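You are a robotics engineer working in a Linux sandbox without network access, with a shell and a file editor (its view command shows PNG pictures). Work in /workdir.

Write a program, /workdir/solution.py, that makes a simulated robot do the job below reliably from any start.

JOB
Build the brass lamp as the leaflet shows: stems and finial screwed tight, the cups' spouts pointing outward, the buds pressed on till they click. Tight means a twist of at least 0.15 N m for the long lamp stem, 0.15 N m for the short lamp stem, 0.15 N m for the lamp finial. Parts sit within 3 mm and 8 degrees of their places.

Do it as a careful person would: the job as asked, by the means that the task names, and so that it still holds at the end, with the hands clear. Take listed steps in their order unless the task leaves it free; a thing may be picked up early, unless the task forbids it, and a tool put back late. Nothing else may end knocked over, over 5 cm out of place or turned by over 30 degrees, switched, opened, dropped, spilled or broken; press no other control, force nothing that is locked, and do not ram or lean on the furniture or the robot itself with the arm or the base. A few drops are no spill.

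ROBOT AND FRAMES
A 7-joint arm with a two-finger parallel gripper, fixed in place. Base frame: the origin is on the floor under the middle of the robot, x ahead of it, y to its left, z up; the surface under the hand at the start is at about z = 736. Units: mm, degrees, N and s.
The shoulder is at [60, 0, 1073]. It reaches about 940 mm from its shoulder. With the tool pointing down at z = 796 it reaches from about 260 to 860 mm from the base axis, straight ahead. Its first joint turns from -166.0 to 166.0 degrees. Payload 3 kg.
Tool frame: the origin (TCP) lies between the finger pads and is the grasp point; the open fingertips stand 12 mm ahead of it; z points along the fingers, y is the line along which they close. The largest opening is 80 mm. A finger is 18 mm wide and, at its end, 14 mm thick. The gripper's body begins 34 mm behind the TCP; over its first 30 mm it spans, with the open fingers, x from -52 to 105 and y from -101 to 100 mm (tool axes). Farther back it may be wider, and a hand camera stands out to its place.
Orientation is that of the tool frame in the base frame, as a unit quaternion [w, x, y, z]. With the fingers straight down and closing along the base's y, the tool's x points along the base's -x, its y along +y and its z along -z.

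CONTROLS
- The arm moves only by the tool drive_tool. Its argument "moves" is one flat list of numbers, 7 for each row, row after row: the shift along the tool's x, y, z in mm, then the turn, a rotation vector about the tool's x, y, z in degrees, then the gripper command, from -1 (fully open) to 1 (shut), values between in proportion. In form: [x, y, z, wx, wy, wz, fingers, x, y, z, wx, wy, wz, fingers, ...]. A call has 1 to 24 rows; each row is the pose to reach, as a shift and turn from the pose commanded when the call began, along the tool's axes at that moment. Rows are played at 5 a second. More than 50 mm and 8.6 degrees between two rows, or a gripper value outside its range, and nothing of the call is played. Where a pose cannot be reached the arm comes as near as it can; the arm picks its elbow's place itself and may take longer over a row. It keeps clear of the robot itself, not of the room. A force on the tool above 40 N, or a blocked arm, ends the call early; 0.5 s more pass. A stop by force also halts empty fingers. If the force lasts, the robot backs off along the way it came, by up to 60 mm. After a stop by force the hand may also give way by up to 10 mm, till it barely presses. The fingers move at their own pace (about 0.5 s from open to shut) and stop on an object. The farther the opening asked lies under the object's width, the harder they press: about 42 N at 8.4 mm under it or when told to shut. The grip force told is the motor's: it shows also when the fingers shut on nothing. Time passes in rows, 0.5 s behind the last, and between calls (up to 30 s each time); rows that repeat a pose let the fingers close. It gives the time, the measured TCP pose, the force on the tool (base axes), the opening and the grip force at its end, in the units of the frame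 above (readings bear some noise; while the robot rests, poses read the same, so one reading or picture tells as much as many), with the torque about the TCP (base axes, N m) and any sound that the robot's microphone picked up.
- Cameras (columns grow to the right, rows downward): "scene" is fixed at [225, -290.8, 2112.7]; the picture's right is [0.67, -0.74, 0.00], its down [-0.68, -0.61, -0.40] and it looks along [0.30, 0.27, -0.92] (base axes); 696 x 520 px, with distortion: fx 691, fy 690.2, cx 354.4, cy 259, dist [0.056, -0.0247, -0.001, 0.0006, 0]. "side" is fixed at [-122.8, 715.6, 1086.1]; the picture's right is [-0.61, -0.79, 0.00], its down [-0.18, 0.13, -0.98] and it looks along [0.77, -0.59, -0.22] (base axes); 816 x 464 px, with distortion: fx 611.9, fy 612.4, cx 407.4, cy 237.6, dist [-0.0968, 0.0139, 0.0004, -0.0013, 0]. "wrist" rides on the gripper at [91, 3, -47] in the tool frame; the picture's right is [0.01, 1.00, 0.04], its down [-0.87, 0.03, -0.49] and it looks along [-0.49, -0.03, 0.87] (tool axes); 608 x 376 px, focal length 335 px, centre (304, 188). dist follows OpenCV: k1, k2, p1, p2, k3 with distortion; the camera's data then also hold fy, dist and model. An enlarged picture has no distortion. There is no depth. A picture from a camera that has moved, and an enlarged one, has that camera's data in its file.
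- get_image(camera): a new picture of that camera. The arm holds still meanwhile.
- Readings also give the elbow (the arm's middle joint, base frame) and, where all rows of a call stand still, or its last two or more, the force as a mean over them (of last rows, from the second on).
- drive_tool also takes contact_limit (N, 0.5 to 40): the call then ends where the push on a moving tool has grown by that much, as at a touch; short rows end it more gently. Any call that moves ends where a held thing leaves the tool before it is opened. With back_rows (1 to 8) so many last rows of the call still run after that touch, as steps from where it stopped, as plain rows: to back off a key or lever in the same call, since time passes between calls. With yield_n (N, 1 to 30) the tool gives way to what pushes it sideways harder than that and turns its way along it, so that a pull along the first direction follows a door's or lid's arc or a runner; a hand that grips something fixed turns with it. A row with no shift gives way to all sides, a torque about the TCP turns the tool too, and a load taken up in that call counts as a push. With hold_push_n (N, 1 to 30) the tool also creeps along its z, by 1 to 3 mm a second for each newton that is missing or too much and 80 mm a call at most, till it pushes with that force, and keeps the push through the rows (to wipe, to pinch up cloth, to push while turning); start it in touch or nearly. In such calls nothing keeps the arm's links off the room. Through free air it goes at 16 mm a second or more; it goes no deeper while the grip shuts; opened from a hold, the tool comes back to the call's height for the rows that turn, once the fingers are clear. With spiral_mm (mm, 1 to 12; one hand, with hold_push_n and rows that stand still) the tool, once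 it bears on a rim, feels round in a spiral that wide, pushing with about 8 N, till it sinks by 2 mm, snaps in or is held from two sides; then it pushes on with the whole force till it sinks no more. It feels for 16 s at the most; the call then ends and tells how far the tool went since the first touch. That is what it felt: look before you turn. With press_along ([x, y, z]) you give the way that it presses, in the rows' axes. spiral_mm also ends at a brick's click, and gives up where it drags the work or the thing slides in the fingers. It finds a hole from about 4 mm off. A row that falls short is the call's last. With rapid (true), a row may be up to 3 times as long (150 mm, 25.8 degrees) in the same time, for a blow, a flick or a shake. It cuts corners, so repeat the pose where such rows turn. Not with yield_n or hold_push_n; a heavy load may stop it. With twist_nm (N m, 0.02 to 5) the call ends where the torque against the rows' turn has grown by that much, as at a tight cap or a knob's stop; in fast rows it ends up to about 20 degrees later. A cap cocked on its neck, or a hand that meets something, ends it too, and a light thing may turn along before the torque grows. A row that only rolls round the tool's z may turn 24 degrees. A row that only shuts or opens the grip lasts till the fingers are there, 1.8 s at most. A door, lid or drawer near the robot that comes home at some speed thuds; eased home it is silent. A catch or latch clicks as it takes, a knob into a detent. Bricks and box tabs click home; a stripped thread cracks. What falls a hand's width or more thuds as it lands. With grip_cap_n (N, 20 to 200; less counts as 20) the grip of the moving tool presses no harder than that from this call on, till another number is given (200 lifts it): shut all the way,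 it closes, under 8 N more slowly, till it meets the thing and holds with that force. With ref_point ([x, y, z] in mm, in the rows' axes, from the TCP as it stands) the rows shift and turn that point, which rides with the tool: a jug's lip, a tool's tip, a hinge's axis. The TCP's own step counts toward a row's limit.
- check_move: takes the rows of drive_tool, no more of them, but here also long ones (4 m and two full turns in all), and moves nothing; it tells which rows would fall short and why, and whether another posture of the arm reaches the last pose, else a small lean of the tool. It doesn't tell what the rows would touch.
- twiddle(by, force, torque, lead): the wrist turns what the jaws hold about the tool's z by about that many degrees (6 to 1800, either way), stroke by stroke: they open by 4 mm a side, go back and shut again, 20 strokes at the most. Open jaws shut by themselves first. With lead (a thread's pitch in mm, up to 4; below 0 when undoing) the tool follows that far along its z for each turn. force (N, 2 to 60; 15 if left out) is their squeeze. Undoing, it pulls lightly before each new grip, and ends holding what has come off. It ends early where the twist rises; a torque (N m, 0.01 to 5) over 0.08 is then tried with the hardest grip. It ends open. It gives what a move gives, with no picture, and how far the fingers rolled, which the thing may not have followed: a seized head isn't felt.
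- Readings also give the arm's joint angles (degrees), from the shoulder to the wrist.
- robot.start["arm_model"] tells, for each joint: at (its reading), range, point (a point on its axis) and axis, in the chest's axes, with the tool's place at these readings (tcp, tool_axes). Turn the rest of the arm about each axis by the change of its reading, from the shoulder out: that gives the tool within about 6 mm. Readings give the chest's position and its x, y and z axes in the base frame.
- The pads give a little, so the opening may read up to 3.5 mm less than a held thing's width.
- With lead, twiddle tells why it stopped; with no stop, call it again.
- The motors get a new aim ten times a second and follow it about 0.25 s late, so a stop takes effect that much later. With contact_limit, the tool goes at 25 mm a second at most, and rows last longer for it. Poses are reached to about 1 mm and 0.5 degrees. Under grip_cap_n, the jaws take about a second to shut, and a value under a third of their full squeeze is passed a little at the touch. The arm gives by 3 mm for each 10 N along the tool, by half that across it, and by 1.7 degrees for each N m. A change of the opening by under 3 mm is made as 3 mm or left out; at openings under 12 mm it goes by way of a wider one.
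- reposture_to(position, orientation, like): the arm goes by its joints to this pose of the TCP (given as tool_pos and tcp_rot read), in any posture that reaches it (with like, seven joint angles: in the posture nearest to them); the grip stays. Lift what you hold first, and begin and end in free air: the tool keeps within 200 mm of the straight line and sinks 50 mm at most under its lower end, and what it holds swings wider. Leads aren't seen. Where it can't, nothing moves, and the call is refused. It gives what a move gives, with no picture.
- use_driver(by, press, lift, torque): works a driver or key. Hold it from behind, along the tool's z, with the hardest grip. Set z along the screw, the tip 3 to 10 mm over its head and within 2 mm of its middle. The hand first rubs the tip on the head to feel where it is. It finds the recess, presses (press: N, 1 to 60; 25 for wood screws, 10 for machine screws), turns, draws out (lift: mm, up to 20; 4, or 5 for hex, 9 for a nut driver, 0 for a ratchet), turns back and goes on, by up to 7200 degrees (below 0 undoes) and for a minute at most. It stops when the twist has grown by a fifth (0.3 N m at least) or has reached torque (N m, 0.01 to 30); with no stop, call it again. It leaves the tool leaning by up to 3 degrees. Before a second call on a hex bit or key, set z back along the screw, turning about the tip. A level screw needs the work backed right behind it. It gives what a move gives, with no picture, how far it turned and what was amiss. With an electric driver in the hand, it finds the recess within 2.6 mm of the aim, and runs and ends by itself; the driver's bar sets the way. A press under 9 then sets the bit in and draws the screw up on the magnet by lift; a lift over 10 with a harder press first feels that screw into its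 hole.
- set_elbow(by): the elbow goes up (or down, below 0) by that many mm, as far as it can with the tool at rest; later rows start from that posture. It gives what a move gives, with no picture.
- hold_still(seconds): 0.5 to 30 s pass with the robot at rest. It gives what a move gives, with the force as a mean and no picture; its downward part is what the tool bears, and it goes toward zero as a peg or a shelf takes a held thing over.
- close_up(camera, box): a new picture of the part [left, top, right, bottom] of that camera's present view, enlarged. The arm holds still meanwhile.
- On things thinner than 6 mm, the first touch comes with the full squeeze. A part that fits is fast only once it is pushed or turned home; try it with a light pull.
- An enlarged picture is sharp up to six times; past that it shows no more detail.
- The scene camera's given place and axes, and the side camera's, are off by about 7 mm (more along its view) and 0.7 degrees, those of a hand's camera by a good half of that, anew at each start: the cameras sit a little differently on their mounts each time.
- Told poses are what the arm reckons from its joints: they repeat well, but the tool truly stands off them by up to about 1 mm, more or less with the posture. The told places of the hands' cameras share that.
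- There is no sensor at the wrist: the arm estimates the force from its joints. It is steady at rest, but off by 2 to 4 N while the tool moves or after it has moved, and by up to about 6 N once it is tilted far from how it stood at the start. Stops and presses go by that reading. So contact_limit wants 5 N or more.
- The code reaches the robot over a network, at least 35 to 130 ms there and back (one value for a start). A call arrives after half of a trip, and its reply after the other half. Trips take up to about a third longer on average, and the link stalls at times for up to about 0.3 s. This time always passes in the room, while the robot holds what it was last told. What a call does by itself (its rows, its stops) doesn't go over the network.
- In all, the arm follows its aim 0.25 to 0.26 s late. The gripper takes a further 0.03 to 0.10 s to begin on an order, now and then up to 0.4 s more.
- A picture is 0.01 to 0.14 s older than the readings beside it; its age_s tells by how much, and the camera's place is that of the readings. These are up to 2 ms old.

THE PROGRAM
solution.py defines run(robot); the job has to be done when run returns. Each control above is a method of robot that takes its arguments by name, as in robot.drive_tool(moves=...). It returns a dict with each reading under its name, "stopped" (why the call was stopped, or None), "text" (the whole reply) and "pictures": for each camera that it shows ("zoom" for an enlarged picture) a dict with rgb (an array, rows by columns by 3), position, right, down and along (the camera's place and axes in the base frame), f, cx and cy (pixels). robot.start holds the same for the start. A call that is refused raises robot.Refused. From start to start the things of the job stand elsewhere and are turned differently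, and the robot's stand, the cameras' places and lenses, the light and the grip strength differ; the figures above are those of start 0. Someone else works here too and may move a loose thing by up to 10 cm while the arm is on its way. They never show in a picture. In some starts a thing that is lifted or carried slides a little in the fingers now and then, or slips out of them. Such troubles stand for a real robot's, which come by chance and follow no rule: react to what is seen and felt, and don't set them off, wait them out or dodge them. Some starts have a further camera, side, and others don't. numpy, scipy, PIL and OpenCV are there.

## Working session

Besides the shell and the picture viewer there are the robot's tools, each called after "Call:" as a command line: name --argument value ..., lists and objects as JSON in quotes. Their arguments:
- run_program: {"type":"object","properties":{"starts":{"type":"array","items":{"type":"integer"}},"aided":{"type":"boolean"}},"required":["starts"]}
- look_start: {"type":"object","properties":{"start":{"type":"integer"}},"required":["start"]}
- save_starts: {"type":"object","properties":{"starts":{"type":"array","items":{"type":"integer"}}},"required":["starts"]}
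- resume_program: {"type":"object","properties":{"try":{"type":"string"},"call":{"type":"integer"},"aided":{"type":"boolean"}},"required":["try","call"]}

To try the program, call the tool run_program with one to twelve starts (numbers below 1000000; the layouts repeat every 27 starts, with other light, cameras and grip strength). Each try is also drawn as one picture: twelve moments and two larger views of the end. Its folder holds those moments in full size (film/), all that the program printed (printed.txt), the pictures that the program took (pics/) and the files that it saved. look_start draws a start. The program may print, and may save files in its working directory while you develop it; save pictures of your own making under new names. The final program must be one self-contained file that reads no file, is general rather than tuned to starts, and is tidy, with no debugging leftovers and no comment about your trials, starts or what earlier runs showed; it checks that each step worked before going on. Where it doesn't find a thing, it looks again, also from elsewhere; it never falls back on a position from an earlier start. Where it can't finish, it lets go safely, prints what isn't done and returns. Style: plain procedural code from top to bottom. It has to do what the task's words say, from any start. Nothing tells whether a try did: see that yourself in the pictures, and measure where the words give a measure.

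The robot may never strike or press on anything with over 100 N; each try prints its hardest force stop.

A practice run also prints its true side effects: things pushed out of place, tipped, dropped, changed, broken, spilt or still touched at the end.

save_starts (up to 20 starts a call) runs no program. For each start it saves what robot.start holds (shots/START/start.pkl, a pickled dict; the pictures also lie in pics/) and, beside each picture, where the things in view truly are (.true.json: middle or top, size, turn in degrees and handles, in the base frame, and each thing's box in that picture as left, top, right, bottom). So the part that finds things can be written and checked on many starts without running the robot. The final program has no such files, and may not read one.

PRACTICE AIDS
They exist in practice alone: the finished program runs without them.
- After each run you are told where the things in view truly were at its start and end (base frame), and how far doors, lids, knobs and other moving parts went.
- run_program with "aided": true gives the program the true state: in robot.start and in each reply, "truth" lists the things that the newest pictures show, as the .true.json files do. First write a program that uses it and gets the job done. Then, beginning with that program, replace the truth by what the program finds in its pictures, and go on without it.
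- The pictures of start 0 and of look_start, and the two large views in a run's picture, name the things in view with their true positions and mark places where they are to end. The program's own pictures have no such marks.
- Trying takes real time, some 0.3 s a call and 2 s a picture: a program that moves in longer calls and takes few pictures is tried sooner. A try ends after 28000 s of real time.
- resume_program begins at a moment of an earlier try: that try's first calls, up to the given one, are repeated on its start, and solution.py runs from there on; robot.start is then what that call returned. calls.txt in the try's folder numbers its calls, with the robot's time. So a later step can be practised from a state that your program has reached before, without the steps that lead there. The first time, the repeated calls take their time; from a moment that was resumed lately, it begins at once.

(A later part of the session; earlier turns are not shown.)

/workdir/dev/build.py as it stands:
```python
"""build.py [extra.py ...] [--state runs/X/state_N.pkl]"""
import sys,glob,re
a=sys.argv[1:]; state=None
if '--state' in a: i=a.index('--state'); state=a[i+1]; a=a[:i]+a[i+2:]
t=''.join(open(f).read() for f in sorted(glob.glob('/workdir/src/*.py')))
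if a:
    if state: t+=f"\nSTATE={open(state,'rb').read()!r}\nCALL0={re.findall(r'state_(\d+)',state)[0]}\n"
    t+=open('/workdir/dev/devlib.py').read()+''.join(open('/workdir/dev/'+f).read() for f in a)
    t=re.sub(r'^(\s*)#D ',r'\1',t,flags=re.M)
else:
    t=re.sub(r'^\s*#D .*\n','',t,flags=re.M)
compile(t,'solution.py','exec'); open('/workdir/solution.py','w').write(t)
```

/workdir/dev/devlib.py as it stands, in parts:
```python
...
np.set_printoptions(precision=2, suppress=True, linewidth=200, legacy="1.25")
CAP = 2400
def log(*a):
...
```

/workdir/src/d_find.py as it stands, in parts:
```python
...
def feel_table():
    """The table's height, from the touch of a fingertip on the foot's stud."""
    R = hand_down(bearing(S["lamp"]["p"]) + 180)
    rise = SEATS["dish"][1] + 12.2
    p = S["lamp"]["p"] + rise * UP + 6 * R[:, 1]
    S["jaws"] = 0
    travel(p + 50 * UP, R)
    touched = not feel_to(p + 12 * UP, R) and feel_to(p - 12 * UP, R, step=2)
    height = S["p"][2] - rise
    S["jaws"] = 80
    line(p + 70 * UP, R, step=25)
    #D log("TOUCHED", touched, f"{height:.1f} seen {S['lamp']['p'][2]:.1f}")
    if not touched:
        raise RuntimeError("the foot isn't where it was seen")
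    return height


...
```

Call:
run_program --starts '[143,138,139,120,130,133,126,118]' --aided true

```text
start 143: the program ran to its end; ended at 53 s after 38 calls; force stops 0; side effects: none; picture: runs/025_start143/film.png
truly, at the start (base frame, mm): lamp foot middle [614.0, 404.0, 781.0], turned -150.0 degrees; round drip dish middle [801.0, 282.0, 764.0], turned 120.0 degrees; five-armed lamp branch middle [476.0, 728.0, 771.0], turned 37.0 degrees; five-lipped oil bowl middle [870.0, 164.0, 764.0], turned 120.0 degrees; spouted oil cup middle [716.0, 178.0, 763.0], turned -40.0 degrees; spouted oil cup middle [807.0, -7.0, 755.0], turned 112.0 degrees; spouted oil cup middle [486.0, 20.0, 755.0], turned -141.0 degrees; spouted oil cup middle [557.0, 109.0, 755.0], turned 150.0 degrees; spouted oil cup middle [657.0, -78.0, 755.0], turned -137.0 degrees; long lamp stem middle [429.0, 484.0, 771.0], turned 81.0 degrees; short lamp stem middle [481.0, 555.0, 769.0], turned -76.0 degrees; lamp finial middle [579.0, 635.0, 770.0], turned -21.0 degrees; lamp bud middle [919.0, 112.0, 764.0], turned -64.0 degrees; lamp bud middle [746.0, 228.0, 767.0], turned 120.0 degrees; lamp bud middle [645.0, 253.0, 764.0], turned -139.0 degrees; lamp bud middle [611.0, 197.0, 764.0], turned 78.0 degrees
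truly, at the end (base frame, mm): lamp foot middle [614.0, 404.0, 781.0], turned -150.0 degrees; round drip dish middle [801.0, 282.0, 764.0], turned 120.0 degrees; five-armed lamp branch middle [476.0, 728.0, 771.0], turned 37.0 degrees; five-lipped oil bowl middle [870.0, 164.0, 764.0], turned 120.0 degrees; spouted oil cup middle [716.0, 178.0, 763.0], turned -40.0 degrees; spouted oil cup middle [807.0, -7.0, 755.0], turned 112.0 degrees; spouted oil cup middle [486.0, 20.0, 755.0], turned -141.0 degrees; spouted oil cup middle [557.0, 109.0, 755.0], turned 150.0 degrees; spouted oil cup middle [657.0, -78.0, 755.0], turned -137.0 degrees; long lamp stem middle [429.0, 484.0, 771.0], turned 81.0 degrees; short lamp stem middle [481.0, 555.0, 769.0], turned -76.0 degrees; lamp finial middle [579.0, 635.0, 770.0], turned -21.0 degrees; lamp bud middle [919.0, 112.0, 764.0], turned -64.0 degrees; lamp bud middle [746.0, 228.0, 767.0], turned 120.0 degrees; lamp bud middle [645.0, 253.0, 764.0], turned -139.0 degrees; lamp bud middle [611.0, 197.0, 764.0], turned 78.0 degrees

start 138: the program ran to its end; ended at 58 s after 43 calls; force stops 0; side effects: none; picture: runs/025_start138/film.png
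truly, at the start (base frame, mm): lamp foot middle [418.0, 464.0, 778.0], turned 33.0 degrees; round drip dish middle [683.0, 508.0, 760.0], turned 142.0 degrees; five-armed lamp branch middle [157.0, 785.0, 768.0], turned 165.0 degrees; five-lipped oil bowl middle [790.0, 424.0, 761.0], turned 142.0 degrees; spouted oil cup middle [579.0, 315.0, 760.0], turned -145.0 degrees; spouted oil cup middle [802.0, 240.0, 752.0], turned 39.0 degrees; spouted oil cup middle [538.0, 222.0, 752.0], turned 106.0 degrees; spouted oil cup middle [584.0, 390.0, 760.0], turned -122.0 degrees; spouted oil cup middle [706.0, 129.0, 752.0], turned -55.0 degrees; long lamp stem middle [373.0, 566.0, 760.0], turned -27.0 degrees; short lamp stem middle [254.0, 677.0, 765.0], turned 54.0 degrees; lamp finial middle [351.0, 731.0, 767.0], turned 133.0 degrees; lamp bud middle [612.0, 468.0, 763.0], turned 142.0 degrees; lamp bud middle [651.0, 437.0, 763.0], turned 142.0 degrees; lamp bud middle [691.0, 406.0, 763.0], turned 142.0 degrees; lamp bud middle [803.0, 289.0, 752.0], turned -59.0 degrees
truly, at the end (base frame, mm): lamp foot middle [418.0, 464.0, 778.0], turned 33.0 degrees; round drip dish middle [683.0, 508.0, 760.0], turned 142.0 degrees; five-armed lamp branch middle [157.0, 785.0, 768.0], turned 165.0 degrees; five-lipped oil bowl middle [790.0, 424.0, 761.0], turned 142.0 degrees; spouted oil cup middle [579.0, 315.0, 760.0], turned -145.0 degrees; spouted oil cup middle [802.0, 240.0, 752.0], turned 39.0 degrees; spouted oil cup middle [538.0, 222.0, 752.0], turned 106.0 degrees; spouted oil cup middle [584.0, 390.0, 760.0], turned -122.0 degrees; spouted oil cup middle [706.0, 129.0, 752.0], turned -55.0 degrees; long lamp stem middle [373.0, 566.0, 760.0], turned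 -27.0 degrees; short lamp stem middle [254.0, 677.0, 765.0], turned 54.0 degrees; lamp finial middle [351.0, 731.0, 767.0], turned 133.0 degrees; lamp bud middle [612.0, 468.0, 763.0], turned 142.0 degrees; lamp bud middle [651.0, 437.0, 763.0], turned 142.0 degrees; lamp bud middle [691.0, 406.0, 763.0], turned 142.0 degrees; lamp bud middle [803.0, 289.0, 752.0], turned -59.0 degrees

start 139: the program ran to its end; ended at 58 s after 43 calls; force stops 0; side effects: none; picture: runs/025_start139/film.png
truly, at the start (base frame, mm): lamp foot middle [469.0, 503.0, 774.0], turned 127.0 degrees; round drip dish middle [710.0, 451.0, 756.0], turned 131.0 degrees; five-armed lamp branch middle [304.0, 794.0, 764.0], turned 72.0 degrees; five-lipped oil bowl middle [822.0, 326.0, 757.0], turned -5.0 degrees; spouted oil cup middle [445.0, 250.0, 748.0], turned 126.0 degrees; spouted oil cup middle [565.0, 174.0, 748.0], turned -76.0 degrees; spouted oil cup middle [781.0, 159.0, 748.0], turned -19.0 degrees; spouted oil cup middle [587.0, 297.0, 756.0], turned -21.0 degrees; spouted oil cup middle [656.0, 237.0, 756.0], turned -30.0 degrees; long lamp stem middle [293.0, 587.0, 764.0], turned 43.0 degrees; short lamp stem middle [328.0, 655.0, 785.0], turned 88.0 degrees; lamp finial middle [524.0, 615.0, 754.0], turned 175.0 degrees; lamp bud middle [633.0, 426.0, 759.0], turned 131.0 degrees; lamp bud middle [511.0, 372.0, 756.0], turned 80.0 degrees; lamp bud middle [645.0, 352.0, 756.0], turned 49.0 degrees; lamp bud middle [756.0, 256.0, 756.0], turned -111.0 degrees
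truly, at the end (base frame, mm): lamp foot middle [469.0, 503.0, 774.0], turned 127.0 degrees; round drip dish middle [710.0, 451.0, 756.0], turned 131.0 degrees; five-armed lamp branch middle [304.0, 794.0, 764.0], turned 72.0 degrees; five-lipped oil bowl middle [822.0, 326.0, 757.0], turned -5.0 degrees; spouted oil cup middle [445.0, 250.0, 748.0], turned 126.0 degrees; spouted oil cup middle [565.0, 174.0, 748.0], turned -76.0 degrees; spouted oil cup middle [781.0, 159.0, 748.0], turned -19.0 degrees; spouted oil cup middle [587.0, 297.0, 756.0], turned -21.0 degrees; spouted oil cup middle [656.0, 237.0, 756.0], turned -30.0 degrees; long lamp stem middle [293.0, 587.0, 764.0], turned 43.0 degrees; short lamp stem middle [328.0, 655.0, 785.0], turned 88.0 degrees; lamp finial middle [524.0, 615.0, 754.0], turned 175.0 degrees; lamp bud middle [633.0, 426.0, 759.0], turned 131.0 degrees; lamp bud middle [511.0, 372.0, 756.0], turned 80.0 degrees; lamp bud middle [645.0, 352.0, 756.0], turned 49.0 degrees; lamp bud middle [756.0, 256.0, 756.0], turned -111.0 degrees

start 120: the program ran to its end; ended at 60 s after 41 calls; force stops 0; side effects: none; picture: runs/025_start120/film.png
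truly, at the start (base frame, mm): lamp foot middle [326.0, 627.0, 765.0], turned 160.0 degrees; round drip dish middle [558.0, 614.0, 748.0], turned 147.0 degrees; five-armed lamp branch middle [61.0, 818.0, 755.0], turned -53.0 degrees; five-lipped oil bowl middle [744.0, 538.0, 748.0], turned 72.0 degrees; spouted oil cup middle [459.0, 404.0, 747.0], turned -175.0 degrees; spouted oil cup middle [544.0, 353.0, 747.0], turned 172.0 degrees; spouted oil cup middle [559.0, 245.0, 739.0], turned 157.0 degrees; spouted oil cup middle [457.0, 508.0, 747.0], turned -6.0 degrees; spouted oil cup middle [660.0, 293.0, 739.0], turned -104.0 degrees; long lamp stem middle [153.0, 553.0, 747.0], turned 172.0 degrees; short lamp stem middle [189.0, 694.0, 776.0], turned -148.0 degrees; lamp finial middle [408.0, 761.0, 746.0], turned -118.0 degrees; lamp bud middle [643.0, 450.0, 748.0], turned -98.0 degrees; lamp bud middle [533.0, 541.0, 751.0], turned 147.0 degrees; lamp bud middle [575.0, 513.0, 751.0], turned 147.0 degrees; lamp bud middle [617.0, 486.0, 751.0], turned 147.0 degrees
truly, at the end (base frame, mm): lamp foot middle [326.0, 627.0, 765.0], turned 160.0 degrees; round drip dish middle [558.0, 614.0, 748.0], turned 147.0 degrees; five-armed lamp branch middle [61.0, 818.0, 755.0], turned -53.0 degrees; five-lipped oil bowl middle [744.0, 538.0, 748.0], turned 72.0 degrees; spouted oil cup middle [459.0, 404.0, 747.0], turned -175.0 degrees; spouted oil cup middle [544.0, 353.0, 747.0], turned 172.0 degrees; spouted oil cup middle [559.0, 245.0, 739.0], turned 157.0 degrees; spouted oil cup middle [457.0, 508.0, 747.0], turned -6.0 degrees; spouted oil cup middle [660.0, 293.0, 739.0], turned -104.0 degrees; long lamp stem middle [153.0, 553.0, 747.0], turned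 172.0 degrees; short lamp stem middle [189.0, 694.0, 776.0], turned -148.0 degrees; lamp finial middle [408.0, 761.0, 746.0], turned -118.0 degrees; lamp bud middle [643.0, 450.0, 748.0], turned -98.0 degrees; lamp bud middle [533.0, 541.0, 751.0], turned 147.0 degrees; lamp bud middle [575.0, 513.0, 751.0], turned 147.0 degrees; lamp bud middle [617.0, 486.0, 751.0], turned 147.0 degrees

start 130: the program ran to its end; ended at 61 s after 45 calls; force stops 0; side effects: none; picture: runs/025_start130/film.png
truly, at the start (base frame, mm): lamp foot middle [598.0, 397.0, 777.0], turned 124.0 degrees; round drip dish middle [788.0, 299.0, 760.0], turned 122.0 degrees; five-armed lamp branch middle [463.0, 690.0, 767.0], turned -51.0 degrees; five-lipped oil bowl middle [890.0, 143.0, 760.0], turned 31.0 degrees; spouted oil cup middle [522.0, 147.0, 751.0], turned -85.0 degrees; spouted oil cup middle [700.0, 78.0, 759.0], turned -160.0 degrees; spouted oil cup middle [784.0, -6.0, 751.0], turned 52.0 degrees; spouted oil cup middle [668.0, 181.0, 759.0], turned -127.0 degrees; spouted oil cup middle [636.0, -22.0, 751.0], turned 154.0 degrees; long lamp stem middle [513.0, 468.0, 759.0], turned -67.0 degrees; short lamp stem middle [507.0, 539.0, 788.0], turned 7.0 degrees; lamp finial middle [683.0, 505.0, 758.0], turned 68.0 degrees; lamp bud middle [601.0, 204.0, 760.0], turned 146.0 degrees; lamp bud middle [628.0, 276.0, 760.0], turned -95.0 degrees; lamp bud middle [761.0, 201.0, 763.0], turned 122.0 degrees; lamp bud middle [771.0, 102.0, 760.0], turned -108.0 degrees
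truly, at the end (base frame, mm): lamp foot middle [598.0, 397.0, 777.0], turned 124.0 degrees; round drip dish middle [788.0, 299.0, 760.0], turned 122.0 degrees; five-armed lamp branch middle [463.0, 690.0, 767.0], turned -51.0 degrees; five-lipped oil bowl middle [890.0, 143.0, 760.0], turned 31.0 degrees; spouted oil cup middle [522.0, 147.0, 751.0], turned -85.0 degrees; spouted oil cup middle [700.0, 78.0, 759.0], turned -160.0 degrees; spouted oil cup middle [784.0, -6.0, 751.0], turned 52.0 degrees; spouted oil cup middle [668.0, 181.0, 759.0], turned -127.0 degrees; spouted oil cup middle [636.0, -22.0, 751.0], turned 154.0 degrees; long lamp stem middle [513.0, 468.0, 759.0], turned -67.0 degrees; short lamp stem middle [507.0, 539.0, 788.0], turned 7.0 degrees; lamp finial middle [683.0, 505.0, 758.0], turned 68.0 degrees; lamp bud middle [601.0, 204.0, 760.0], turned 146.0 degrees; lamp bud middle [628.0, 276.0, 760.0], turned -95.0 degrees; lamp bud middle [761.0, 201.0, 763.0], turned 122.0 degrees; lamp bud middle [771.0, 102.0, 760.0], turned -108.0 degrees

start 133: the program ran to its end; ended at 61 s after 43 calls; force stops 0; side effects: none; picture: runs/025_start133/film.png
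truly, at the start (base frame, mm): lamp foot middle [625.0, 82.0, 783.0], turned 105.0 degrees; round drip dish middle [780.0, -76.0, 765.0], turned 99.0 degrees; five-armed lamp branch middle [579.0, 417.0, 773.0], turned 53.0 degrees; five-lipped oil bowl middle [869.0, -271.0, 765.0], turned 15.0 degrees; spouted oil cup middle [593.0, -132.0, 765.0], turned 172.0 degrees; spouted oil cup middle [531.0, -352.0, 757.0], turned 135.0 degrees; spouted oil cup middle [671.0, -241.0, 765.0], turned 6.0 degrees; spouted oil cup middle [632.0, -75.0, 765.0], turned 5.0 degrees; spouted oil cup middle [622.0, -357.0, 757.0], turned 42.0 degrees; long lamp stem middle [631.0, 205.0, 765.0], turned -21.0 degrees; short lamp stem middle [588.0, 284.0, 770.0], turned 112.0 degrees; lamp finial middle [789.0, 116.0, 763.0], turned -146.0 degrees; lamp bud middle [701.0, -57.0, 768.0], turned 99.0 degrees; lamp bud middle [709.0, -106.0, 768.0], turned 99.0 degrees; lamp bud middle [721.0, -223.0, 765.0], turned -132.0 degrees; lamp bud middle [731.0, -289.0, 765.0], turned -154.0 degrees
truly, at the end (base frame, mm): lamp foot middle [625.0, 82.0, 783.0], turned 105.0 degrees; round drip dish middle [780.0, -76.0, 765.0], turned 99.0 degrees; five-armed lamp branch middle [579.0, 417.0, 773.0], turned 53.0 degrees; five-lipped oil bowl middle [869.0, -271.0, 765.0], turned 15.0 degrees; spouted oil cup middle [593.0, -132.0, 765.0], turned 172.0 degrees; spouted oil cup middle [531.0, -352.0, 757.0], turned 135.0 degrees; spouted oil cup middle [671.0, -241.0, 765.0], turned 6.0 degrees; spouted oil cup middle [632.0, -75.0, 765.0], turned 5.0 degrees; spouted oil cup middle [622.0, -357.0, 757.0], turned 42.0 degrees; long lamp stem middle [631.0, 205.0, 765.0], turned -21.0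 degrees; short lamp stem middle [588.0, 284.0, 770.0], turned 112.0 degrees; lamp finial middle [789.0, 116.0, 763.0], turned -146.0 degrees; lamp bud middle [701.0, -57.0, 768.0], turned 99.0 degrees; lamp bud middle [709.0, -106.0, 768.0], turned 99.0 degrees; lamp bud middle [721.0, -223.0, 765.0], turned -132.0 degrees; lamp bud middle [731.0, -289.0, 765.0], turned -154.0 degrees

start 126: the program ran to its end; ended at 59 s after 45 calls; force stops 1, the hardest at 40 N; side effects: none; picture: runs/025_start126/film.png
truly, at the start (base frame, mm): lamp foot middle [585.0, 42.0, 769.0], turned -168.0 degrees; round drip dish middle [727.0, -143.0, 751.0], turned 90.0 degrees; five-armed lamp branch middle [640.0, 439.0, 759.0], turned 53.0 degrees; five-lipped oil bowl middle [766.0, -303.0, 752.0], turned -38.0 degrees; spouted oil cup middle [514.0, -148.0, 751.0], turned 77.0 degrees; spouted oil cup middle [561.0, -237.0, 751.0], turned 156.0 degrees; spouted oil cup middle [500.0, -250.0, 751.0], turned 135.0 degrees; spouted oil cup middle [389.0, -114.0, 743.0], turned 132.0 degrees; spouted oil cup middle [583.0, -399.0, 743.0], turned -125.0 degrees; long lamp stem middle [458.0, 278.0, 751.0], turned -94.0 degrees; short lamp stem middle [616.0, 264.0, 756.0], turned 46.0 degrees; lamp finial middle [744.0, 209.0, 757.0], turned -71.0 degrees; lamp bud middle [574.0, -112.0, 751.0], turned 60.0 degrees; lamp bud middle [658.0, -319.0, 751.0], turned 2.0 degrees; lamp bud middle [491.0, -51.0, 743.0], turned 103.0 degrees; lamp bud middle [651.0, -261.0, 754.0], turned 90.0 degrees
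truly, at the end (base frame, mm): lamp foot middle [585.0, 42.0, 769.0], turned -168.0 degrees; round drip dish middle [727.0, -143.0, 751.0], turned 90.0 degrees; five-armed lamp branch middle [640.0, 439.0, 759.0], turned 53.0 degrees; five-lipped oil bowl middle [766.0, -303.0, 752.0], turned -38.0 degrees; spouted oil cup middle [514.0, -148.0, 751.0], turned 77.0 degrees; spouted oil cup middle [561.0, -237.0, 751.0], turned 156.0 degrees; spouted oil cup middle [500.0, -250.0, 751.0], turned 135.0 degrees; spouted oil cup middle [389.0, -114.0, 743.0], turned 132.0 degrees; spouted oil cup middle [583.0, -399.0, 743.0], turned -125.0 degrees; long lamp stem middle [458.0, 278.0, 751.0], turned -94.0 degrees; short lamp stem middle [616.0, 264.0, 756.0], turned 46.0 degrees; lamp finial middle [744.0, 209.0, 757.0], turned -71.0 degrees; lamp bud middle [574.0, -112.0, 751.0], turned 60.0 degrees; lamp bud middle [658.0, -319.0, 751.0], turned 2.0 degrees; lamp bud middle [491.0, -51.0, 743.0], turned 103.0 degrees; lamp bud middle [651.0, -261.0, 754.0], turned 90.0 degrees

start 118: the program ran to its end; ended at 68 s after 51 calls; force stops 0; side effects: none; picture: runs/025_start118/film.png
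truly, at the start (base frame, mm): lamp foot middle [690.0, -19.0, 765.0], turned 88.0 degrees; round drip dish middle [754.0, -214.0, 748.0], turned 87.0 degrees; five-armed lamp branch middle [713.0, 318.0, 755.0], turned 2.0 degrees; five-lipped oil bowl middle [786.0, -429.0, 747.0], turned -82.0 degrees; spouted oil cup middle [489.0, -253.0, 739.0], turned -31.0 degrees; spouted oil cup middle [608.0, -385.0, 747.0], turned 54.0 degrees; spouted oil cup middle [571.0, -463.0, 739.0], turned -27.0 degrees; spouted oil cup middle [604.0, -194.0, 747.0], turned -52.0 degrees; spouted oil cup middle [336.0, -278.0, 739.0], turned -137.0 degrees; long lamp stem middle [545.0, 154.0, 755.0], turned 72.0 degrees; short lamp stem middle [622.0, 142.0, 776.0], turned 174.0 degrees; lamp finial middle [772.0, 113.0, 754.0], turned 27.0 degrees; lamp bud middle [711.0, -345.0, 747.0], turned 122.0 degrees; lamp bud middle [639.0, -266.0, 747.0], turned 47.0 degrees; lamp bud middle [546.0, -172.0, 747.0], turned 92.0 degrees; lamp bud middle [544.0, -136.0, 747.0], turned 114.0 degrees
truly, at the end (base frame, mm): lamp foot middle [690.0, -19.0, 765.0], turned 88.0 degrees; round drip dish middle [754.0, -214.0, 748.0], turned 87.0 degrees; five-armed lamp branch middle [713.0, 318.0, 755.0], turned 2.0 degrees; five-lipped oil bowl middle [786.0, -429.0, 747.0], turned -82.0 degrees; spouted oil cup middle [489.0, -253.0, 739.0], turned -31.0 degrees; spouted oil cup middle [608.0, -385.0, 747.0], turned 54.0 degrees; spouted oil cup middle [571.0, -463.0, 739.0], turned -27.0 degrees; spouted oil cup middle [604.0, -194.0, 747.0], turned -52.0 degrees; spouted oil cup middle [336.0, -278.0, 739.0], turned -137.0 degrees; long lamp stem middle [545.0, 154.0, 755.0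], turned 72.0 degrees; short lamp stem middle [622.0, 142.0, 776.0], turned 174.0 degrees; lamp finial middle [772.0, 113.0, 754.0], turned 27.0 degrees; lamp bud middle [711.0, -345.0, 747.0], turned 122.0 degrees; lamp bud middle [639.0, -266.0, 747.0], turned 47.0 degrees; lamp bud middle [546.0, -172.0, 747.0], turned 92.0 degrees; lamp bud middle [544.0, -136.0, 747.0], turned 114.0 degrees
```

```bash
cd /workdir && for f in runs/025_*/log.txt; do echo $f; grep -hE "^(calibrated|TOUCHED|TRUE|MISHAP)" $f | cut -c1-150; done
```

```text
runs/025_start118/log.txt
calibrated [690.03 -18.3  732.37] [-1.04  2.31 -2.63] [ 0.02 -0.01 -0.02] [0.97 0.96 0.99 0.99 0.98 0.98 0.96]
TOUCHED True 732.2 seen 732.4
calibrated again [690.02 -18.29 732.2 ] [-1.04  2.22 -2.49] [ 0.02 -0.01 -0.  ] [0.97 0.96 0.99 0.99 0.98 0.98 0.96]
TRUE [([690.0, -19.0, 765.0], 88.0, 0, [732.0, 798.0], {})]
runs/025_start120/log.txt
calibrated [326.44 626.73 731.36] [-1.04 -1.82  0.37] [-0.19 -0.24  0.4 ] [0.91 0.94 0.97 0.97 0.98 0.88]
TOUCHED True 732.3 seen 731.4
calibrated again [326.44 626.75 732.3 ] [-1.15 -1.34 -0.48] [-0.18 -0.21  0.34] [0.91 0.93 0.97 0.97 0.98 0.88]
TRUE [([326.0, 627.0, 765.0], 160.0, 0, [732.0, 798.0], {})]
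runs/025_start126/log.txt
calibrated [585.24  42.01 734.9 ] [  0.76  -0.6  -14.11] [-0.01 -0.37 -0.22] [0.95 0.86 0.98 0.99 0.97 0.97 0.94]
TOUCHED True 736.3 seen 734.9
calibrated again [585.3   41.95 736.3 ] [  0.53   0.14 -15.35] [ 0.03 -0.34 -0.37] [0.95 0.86 0.97 0.99 0.97 0.98 0.95]
TRUE [([585.0, 42.0, 769.0], -168.0, 0, [736.0, 802.0], {})]
runs/025_start130/log.txt
calibrated [597.37 397.54 745.15] [-2.32  1.57 -4.45] [ 0.03 -0.13 -0.18] [0.94 0.94 0.98 0.97 0.98 0.97]
TOUCHED True 744.2 seen 745.1
calibrated again [597.37 397.52 744.2 ] [-2.31  1.08 -3.62] [ 0.01 -0.15 -0.12] [0.93 0.93 0.98 0.97 0.98 0.97]
TRUE [([598.0, 397.0, 777.0], 124.0, 0, [744.0, 810.0], {})]
runs/025_start133/log.txt
calibrated [625.17  82.4  750.96] [ 0.77 -0.75  3.  ] [0.15 0.26 0.05] [0.95 0.94 0.97 0.98 0.97 0.96 0.95]
TOUCHED True 749.7 seen 751.0
calibrated again [625.16  82.41 749.7 ] [ 0.86 -1.53  4.13] [0.08 0.24 0.18] [0.95 0.94 0.97 0.99 0.96 0.96 0.95]
TRUE [([625.0, 82.0, 783.0], 105.0, 0, [750.0, 816.0], {})]
runs/025_start138/log.txt
calibrated [418.14 464.27 743.14] [-2.12 -3.93 -2.35] [0.31 0.01 0.05] [0.96 0.94 0.99 0.95 0.98 0.94 0.89]
TOUCHED True 744.4 seen 743.1
calibrated again [418.22 464.3  744.4 ] [-2.13 -3.23 -3.47] [ 0.36  0.03 -0.08] [0.97 0.95 0.98 0.95 0.98 0.94 0.88]
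TRUE [([418.0, 464.0, 778.0], 33.0, 0, [745.0, 811.0], {})]
runs/025_start139/log.txt
calibrated [469.28 503.31 742.86] [ 1.63  2.76 -3.76] [-0.13  0.45  0.05] [0.96 0.96 0.98 0.98 0.96 0.97 0.95]
TOUCHED True 741.8 seen 742.9
calibrated again [469.25 503.3  741.8 ] [ 1.7   2.17 -2.82] [-0.17  0.43  0.15] [0.96 0.96 0.97 0.97 0.96 0.97 0.95]
TRUE [([469.0, 503.0, 774.0], 127.0, 0, [741.0, 807.0], {})]
runs/025_start143/log.txt
calibrated [613.66 404.19 744.04] [-0.25  1.06  1.38] [-0.11 -0.41 -0.24] [0.96 0.94 0.97 0.95 0.97]
TOUCHED True 748.4 seen 744.0
calibrated again [613.7  404.18 748.4 ] [-0.03  3.1  -2.28] [-0.14 -0.37 -0.39] [0.96 0.93 0.97 0.95 0.97]
TRUE [([614.0, 404.0, 781.0], -150.0, 0, [748.0, 814.0], {})]
```

```bash
cd /workdir && grep -B2 -A1 "passed its limit" runs/025_start126/log.txt | sed 's/ T=\[[^]]*\]//; s/ mF=\[[^]]*\]//' | cut -c1-330; grep -l "passed its limit" runs/0{15,17,18,19,20,24}_*/log.txt; grep -ho "the hardest at [0-9]* N" runs/0{15,17,18,19,20,24}_*/log.txt | sort | uniq -c
```

```text
  #41 drive_tool n=15 to=[-56.8,-87.2,8.1,-2.0,-2.2,80.3,1.0] -> t=52.5 p=[584.7,48.1,863.1] F=[2.7,-1.8,1.6] op=0.0 gf=19.6 q=[-3,16,8,132,-3,31,3]
  #42 drive_tool contact_limit=7 n=8 to=[0.1,-0.1,38.0,0.1,0.1,-0.1,1.0] -> t=54.7 p=[584.4,48.1,825.0] F=[-0.4,-1.3,0.6] op=0.0 gf=19.0 q=[-2,21,7,131,-5,27,4]
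  #43 drive_tool contact_limit=7 n=12 to=[-0.2,-0.1,24.0,0.1,-0.1,-0.1,1.0] -> stopped=stopped in row 8: the force on the tool passed its limit at 40 N (the readings are from after the stop); the commanded pose is now the measured one t=56.6 p=[584.7,47.7,814.5] F=[0.0,-1.5,0.6] op=0.0 gf=0.5 q=[-2,23,7,131,-5,25,4] stops so far
  #44 drive_tool n=3 to=[0.0,0.6,-68.6,0.2,-0.1,-0.2,-1.0] -> t=57.8 p=[585.0,48.0,883.4] F=[0.3,0.1,-0.8] op=80.0 gf=0.1 q=[-3,13,8,132,-3,34,3] stops so far=1,the hardest at 40 N
runs/015_start102/log.txt
runs/024_start143/log.txt
    405 the hardest at 40 N
     34 the hardest at 42 N
    276 the hardest at 54 N
      4 the hardest at 59 N
```

```bash
cd /workdir && sed -i 's/touched = not feel_to(p + 12 \* UP, R) and feel_to(p - 12 \* UP, R, step=2)/touched = not feel_to(p + 11 * UP, R) and feel_to(p - 11 * UP, R, step=1)/' src/d_find.py && sed -i 's/^CAP = 2400/CAP = 3000/' dev/devlib.py && python3 dev/build.py none.py && grep -n "touched = " solution.py
```

```text
1063:    touched = not feel_to(p + 11 * UP, R) and feel_to(p - 11 * UP, R, step=1)
```

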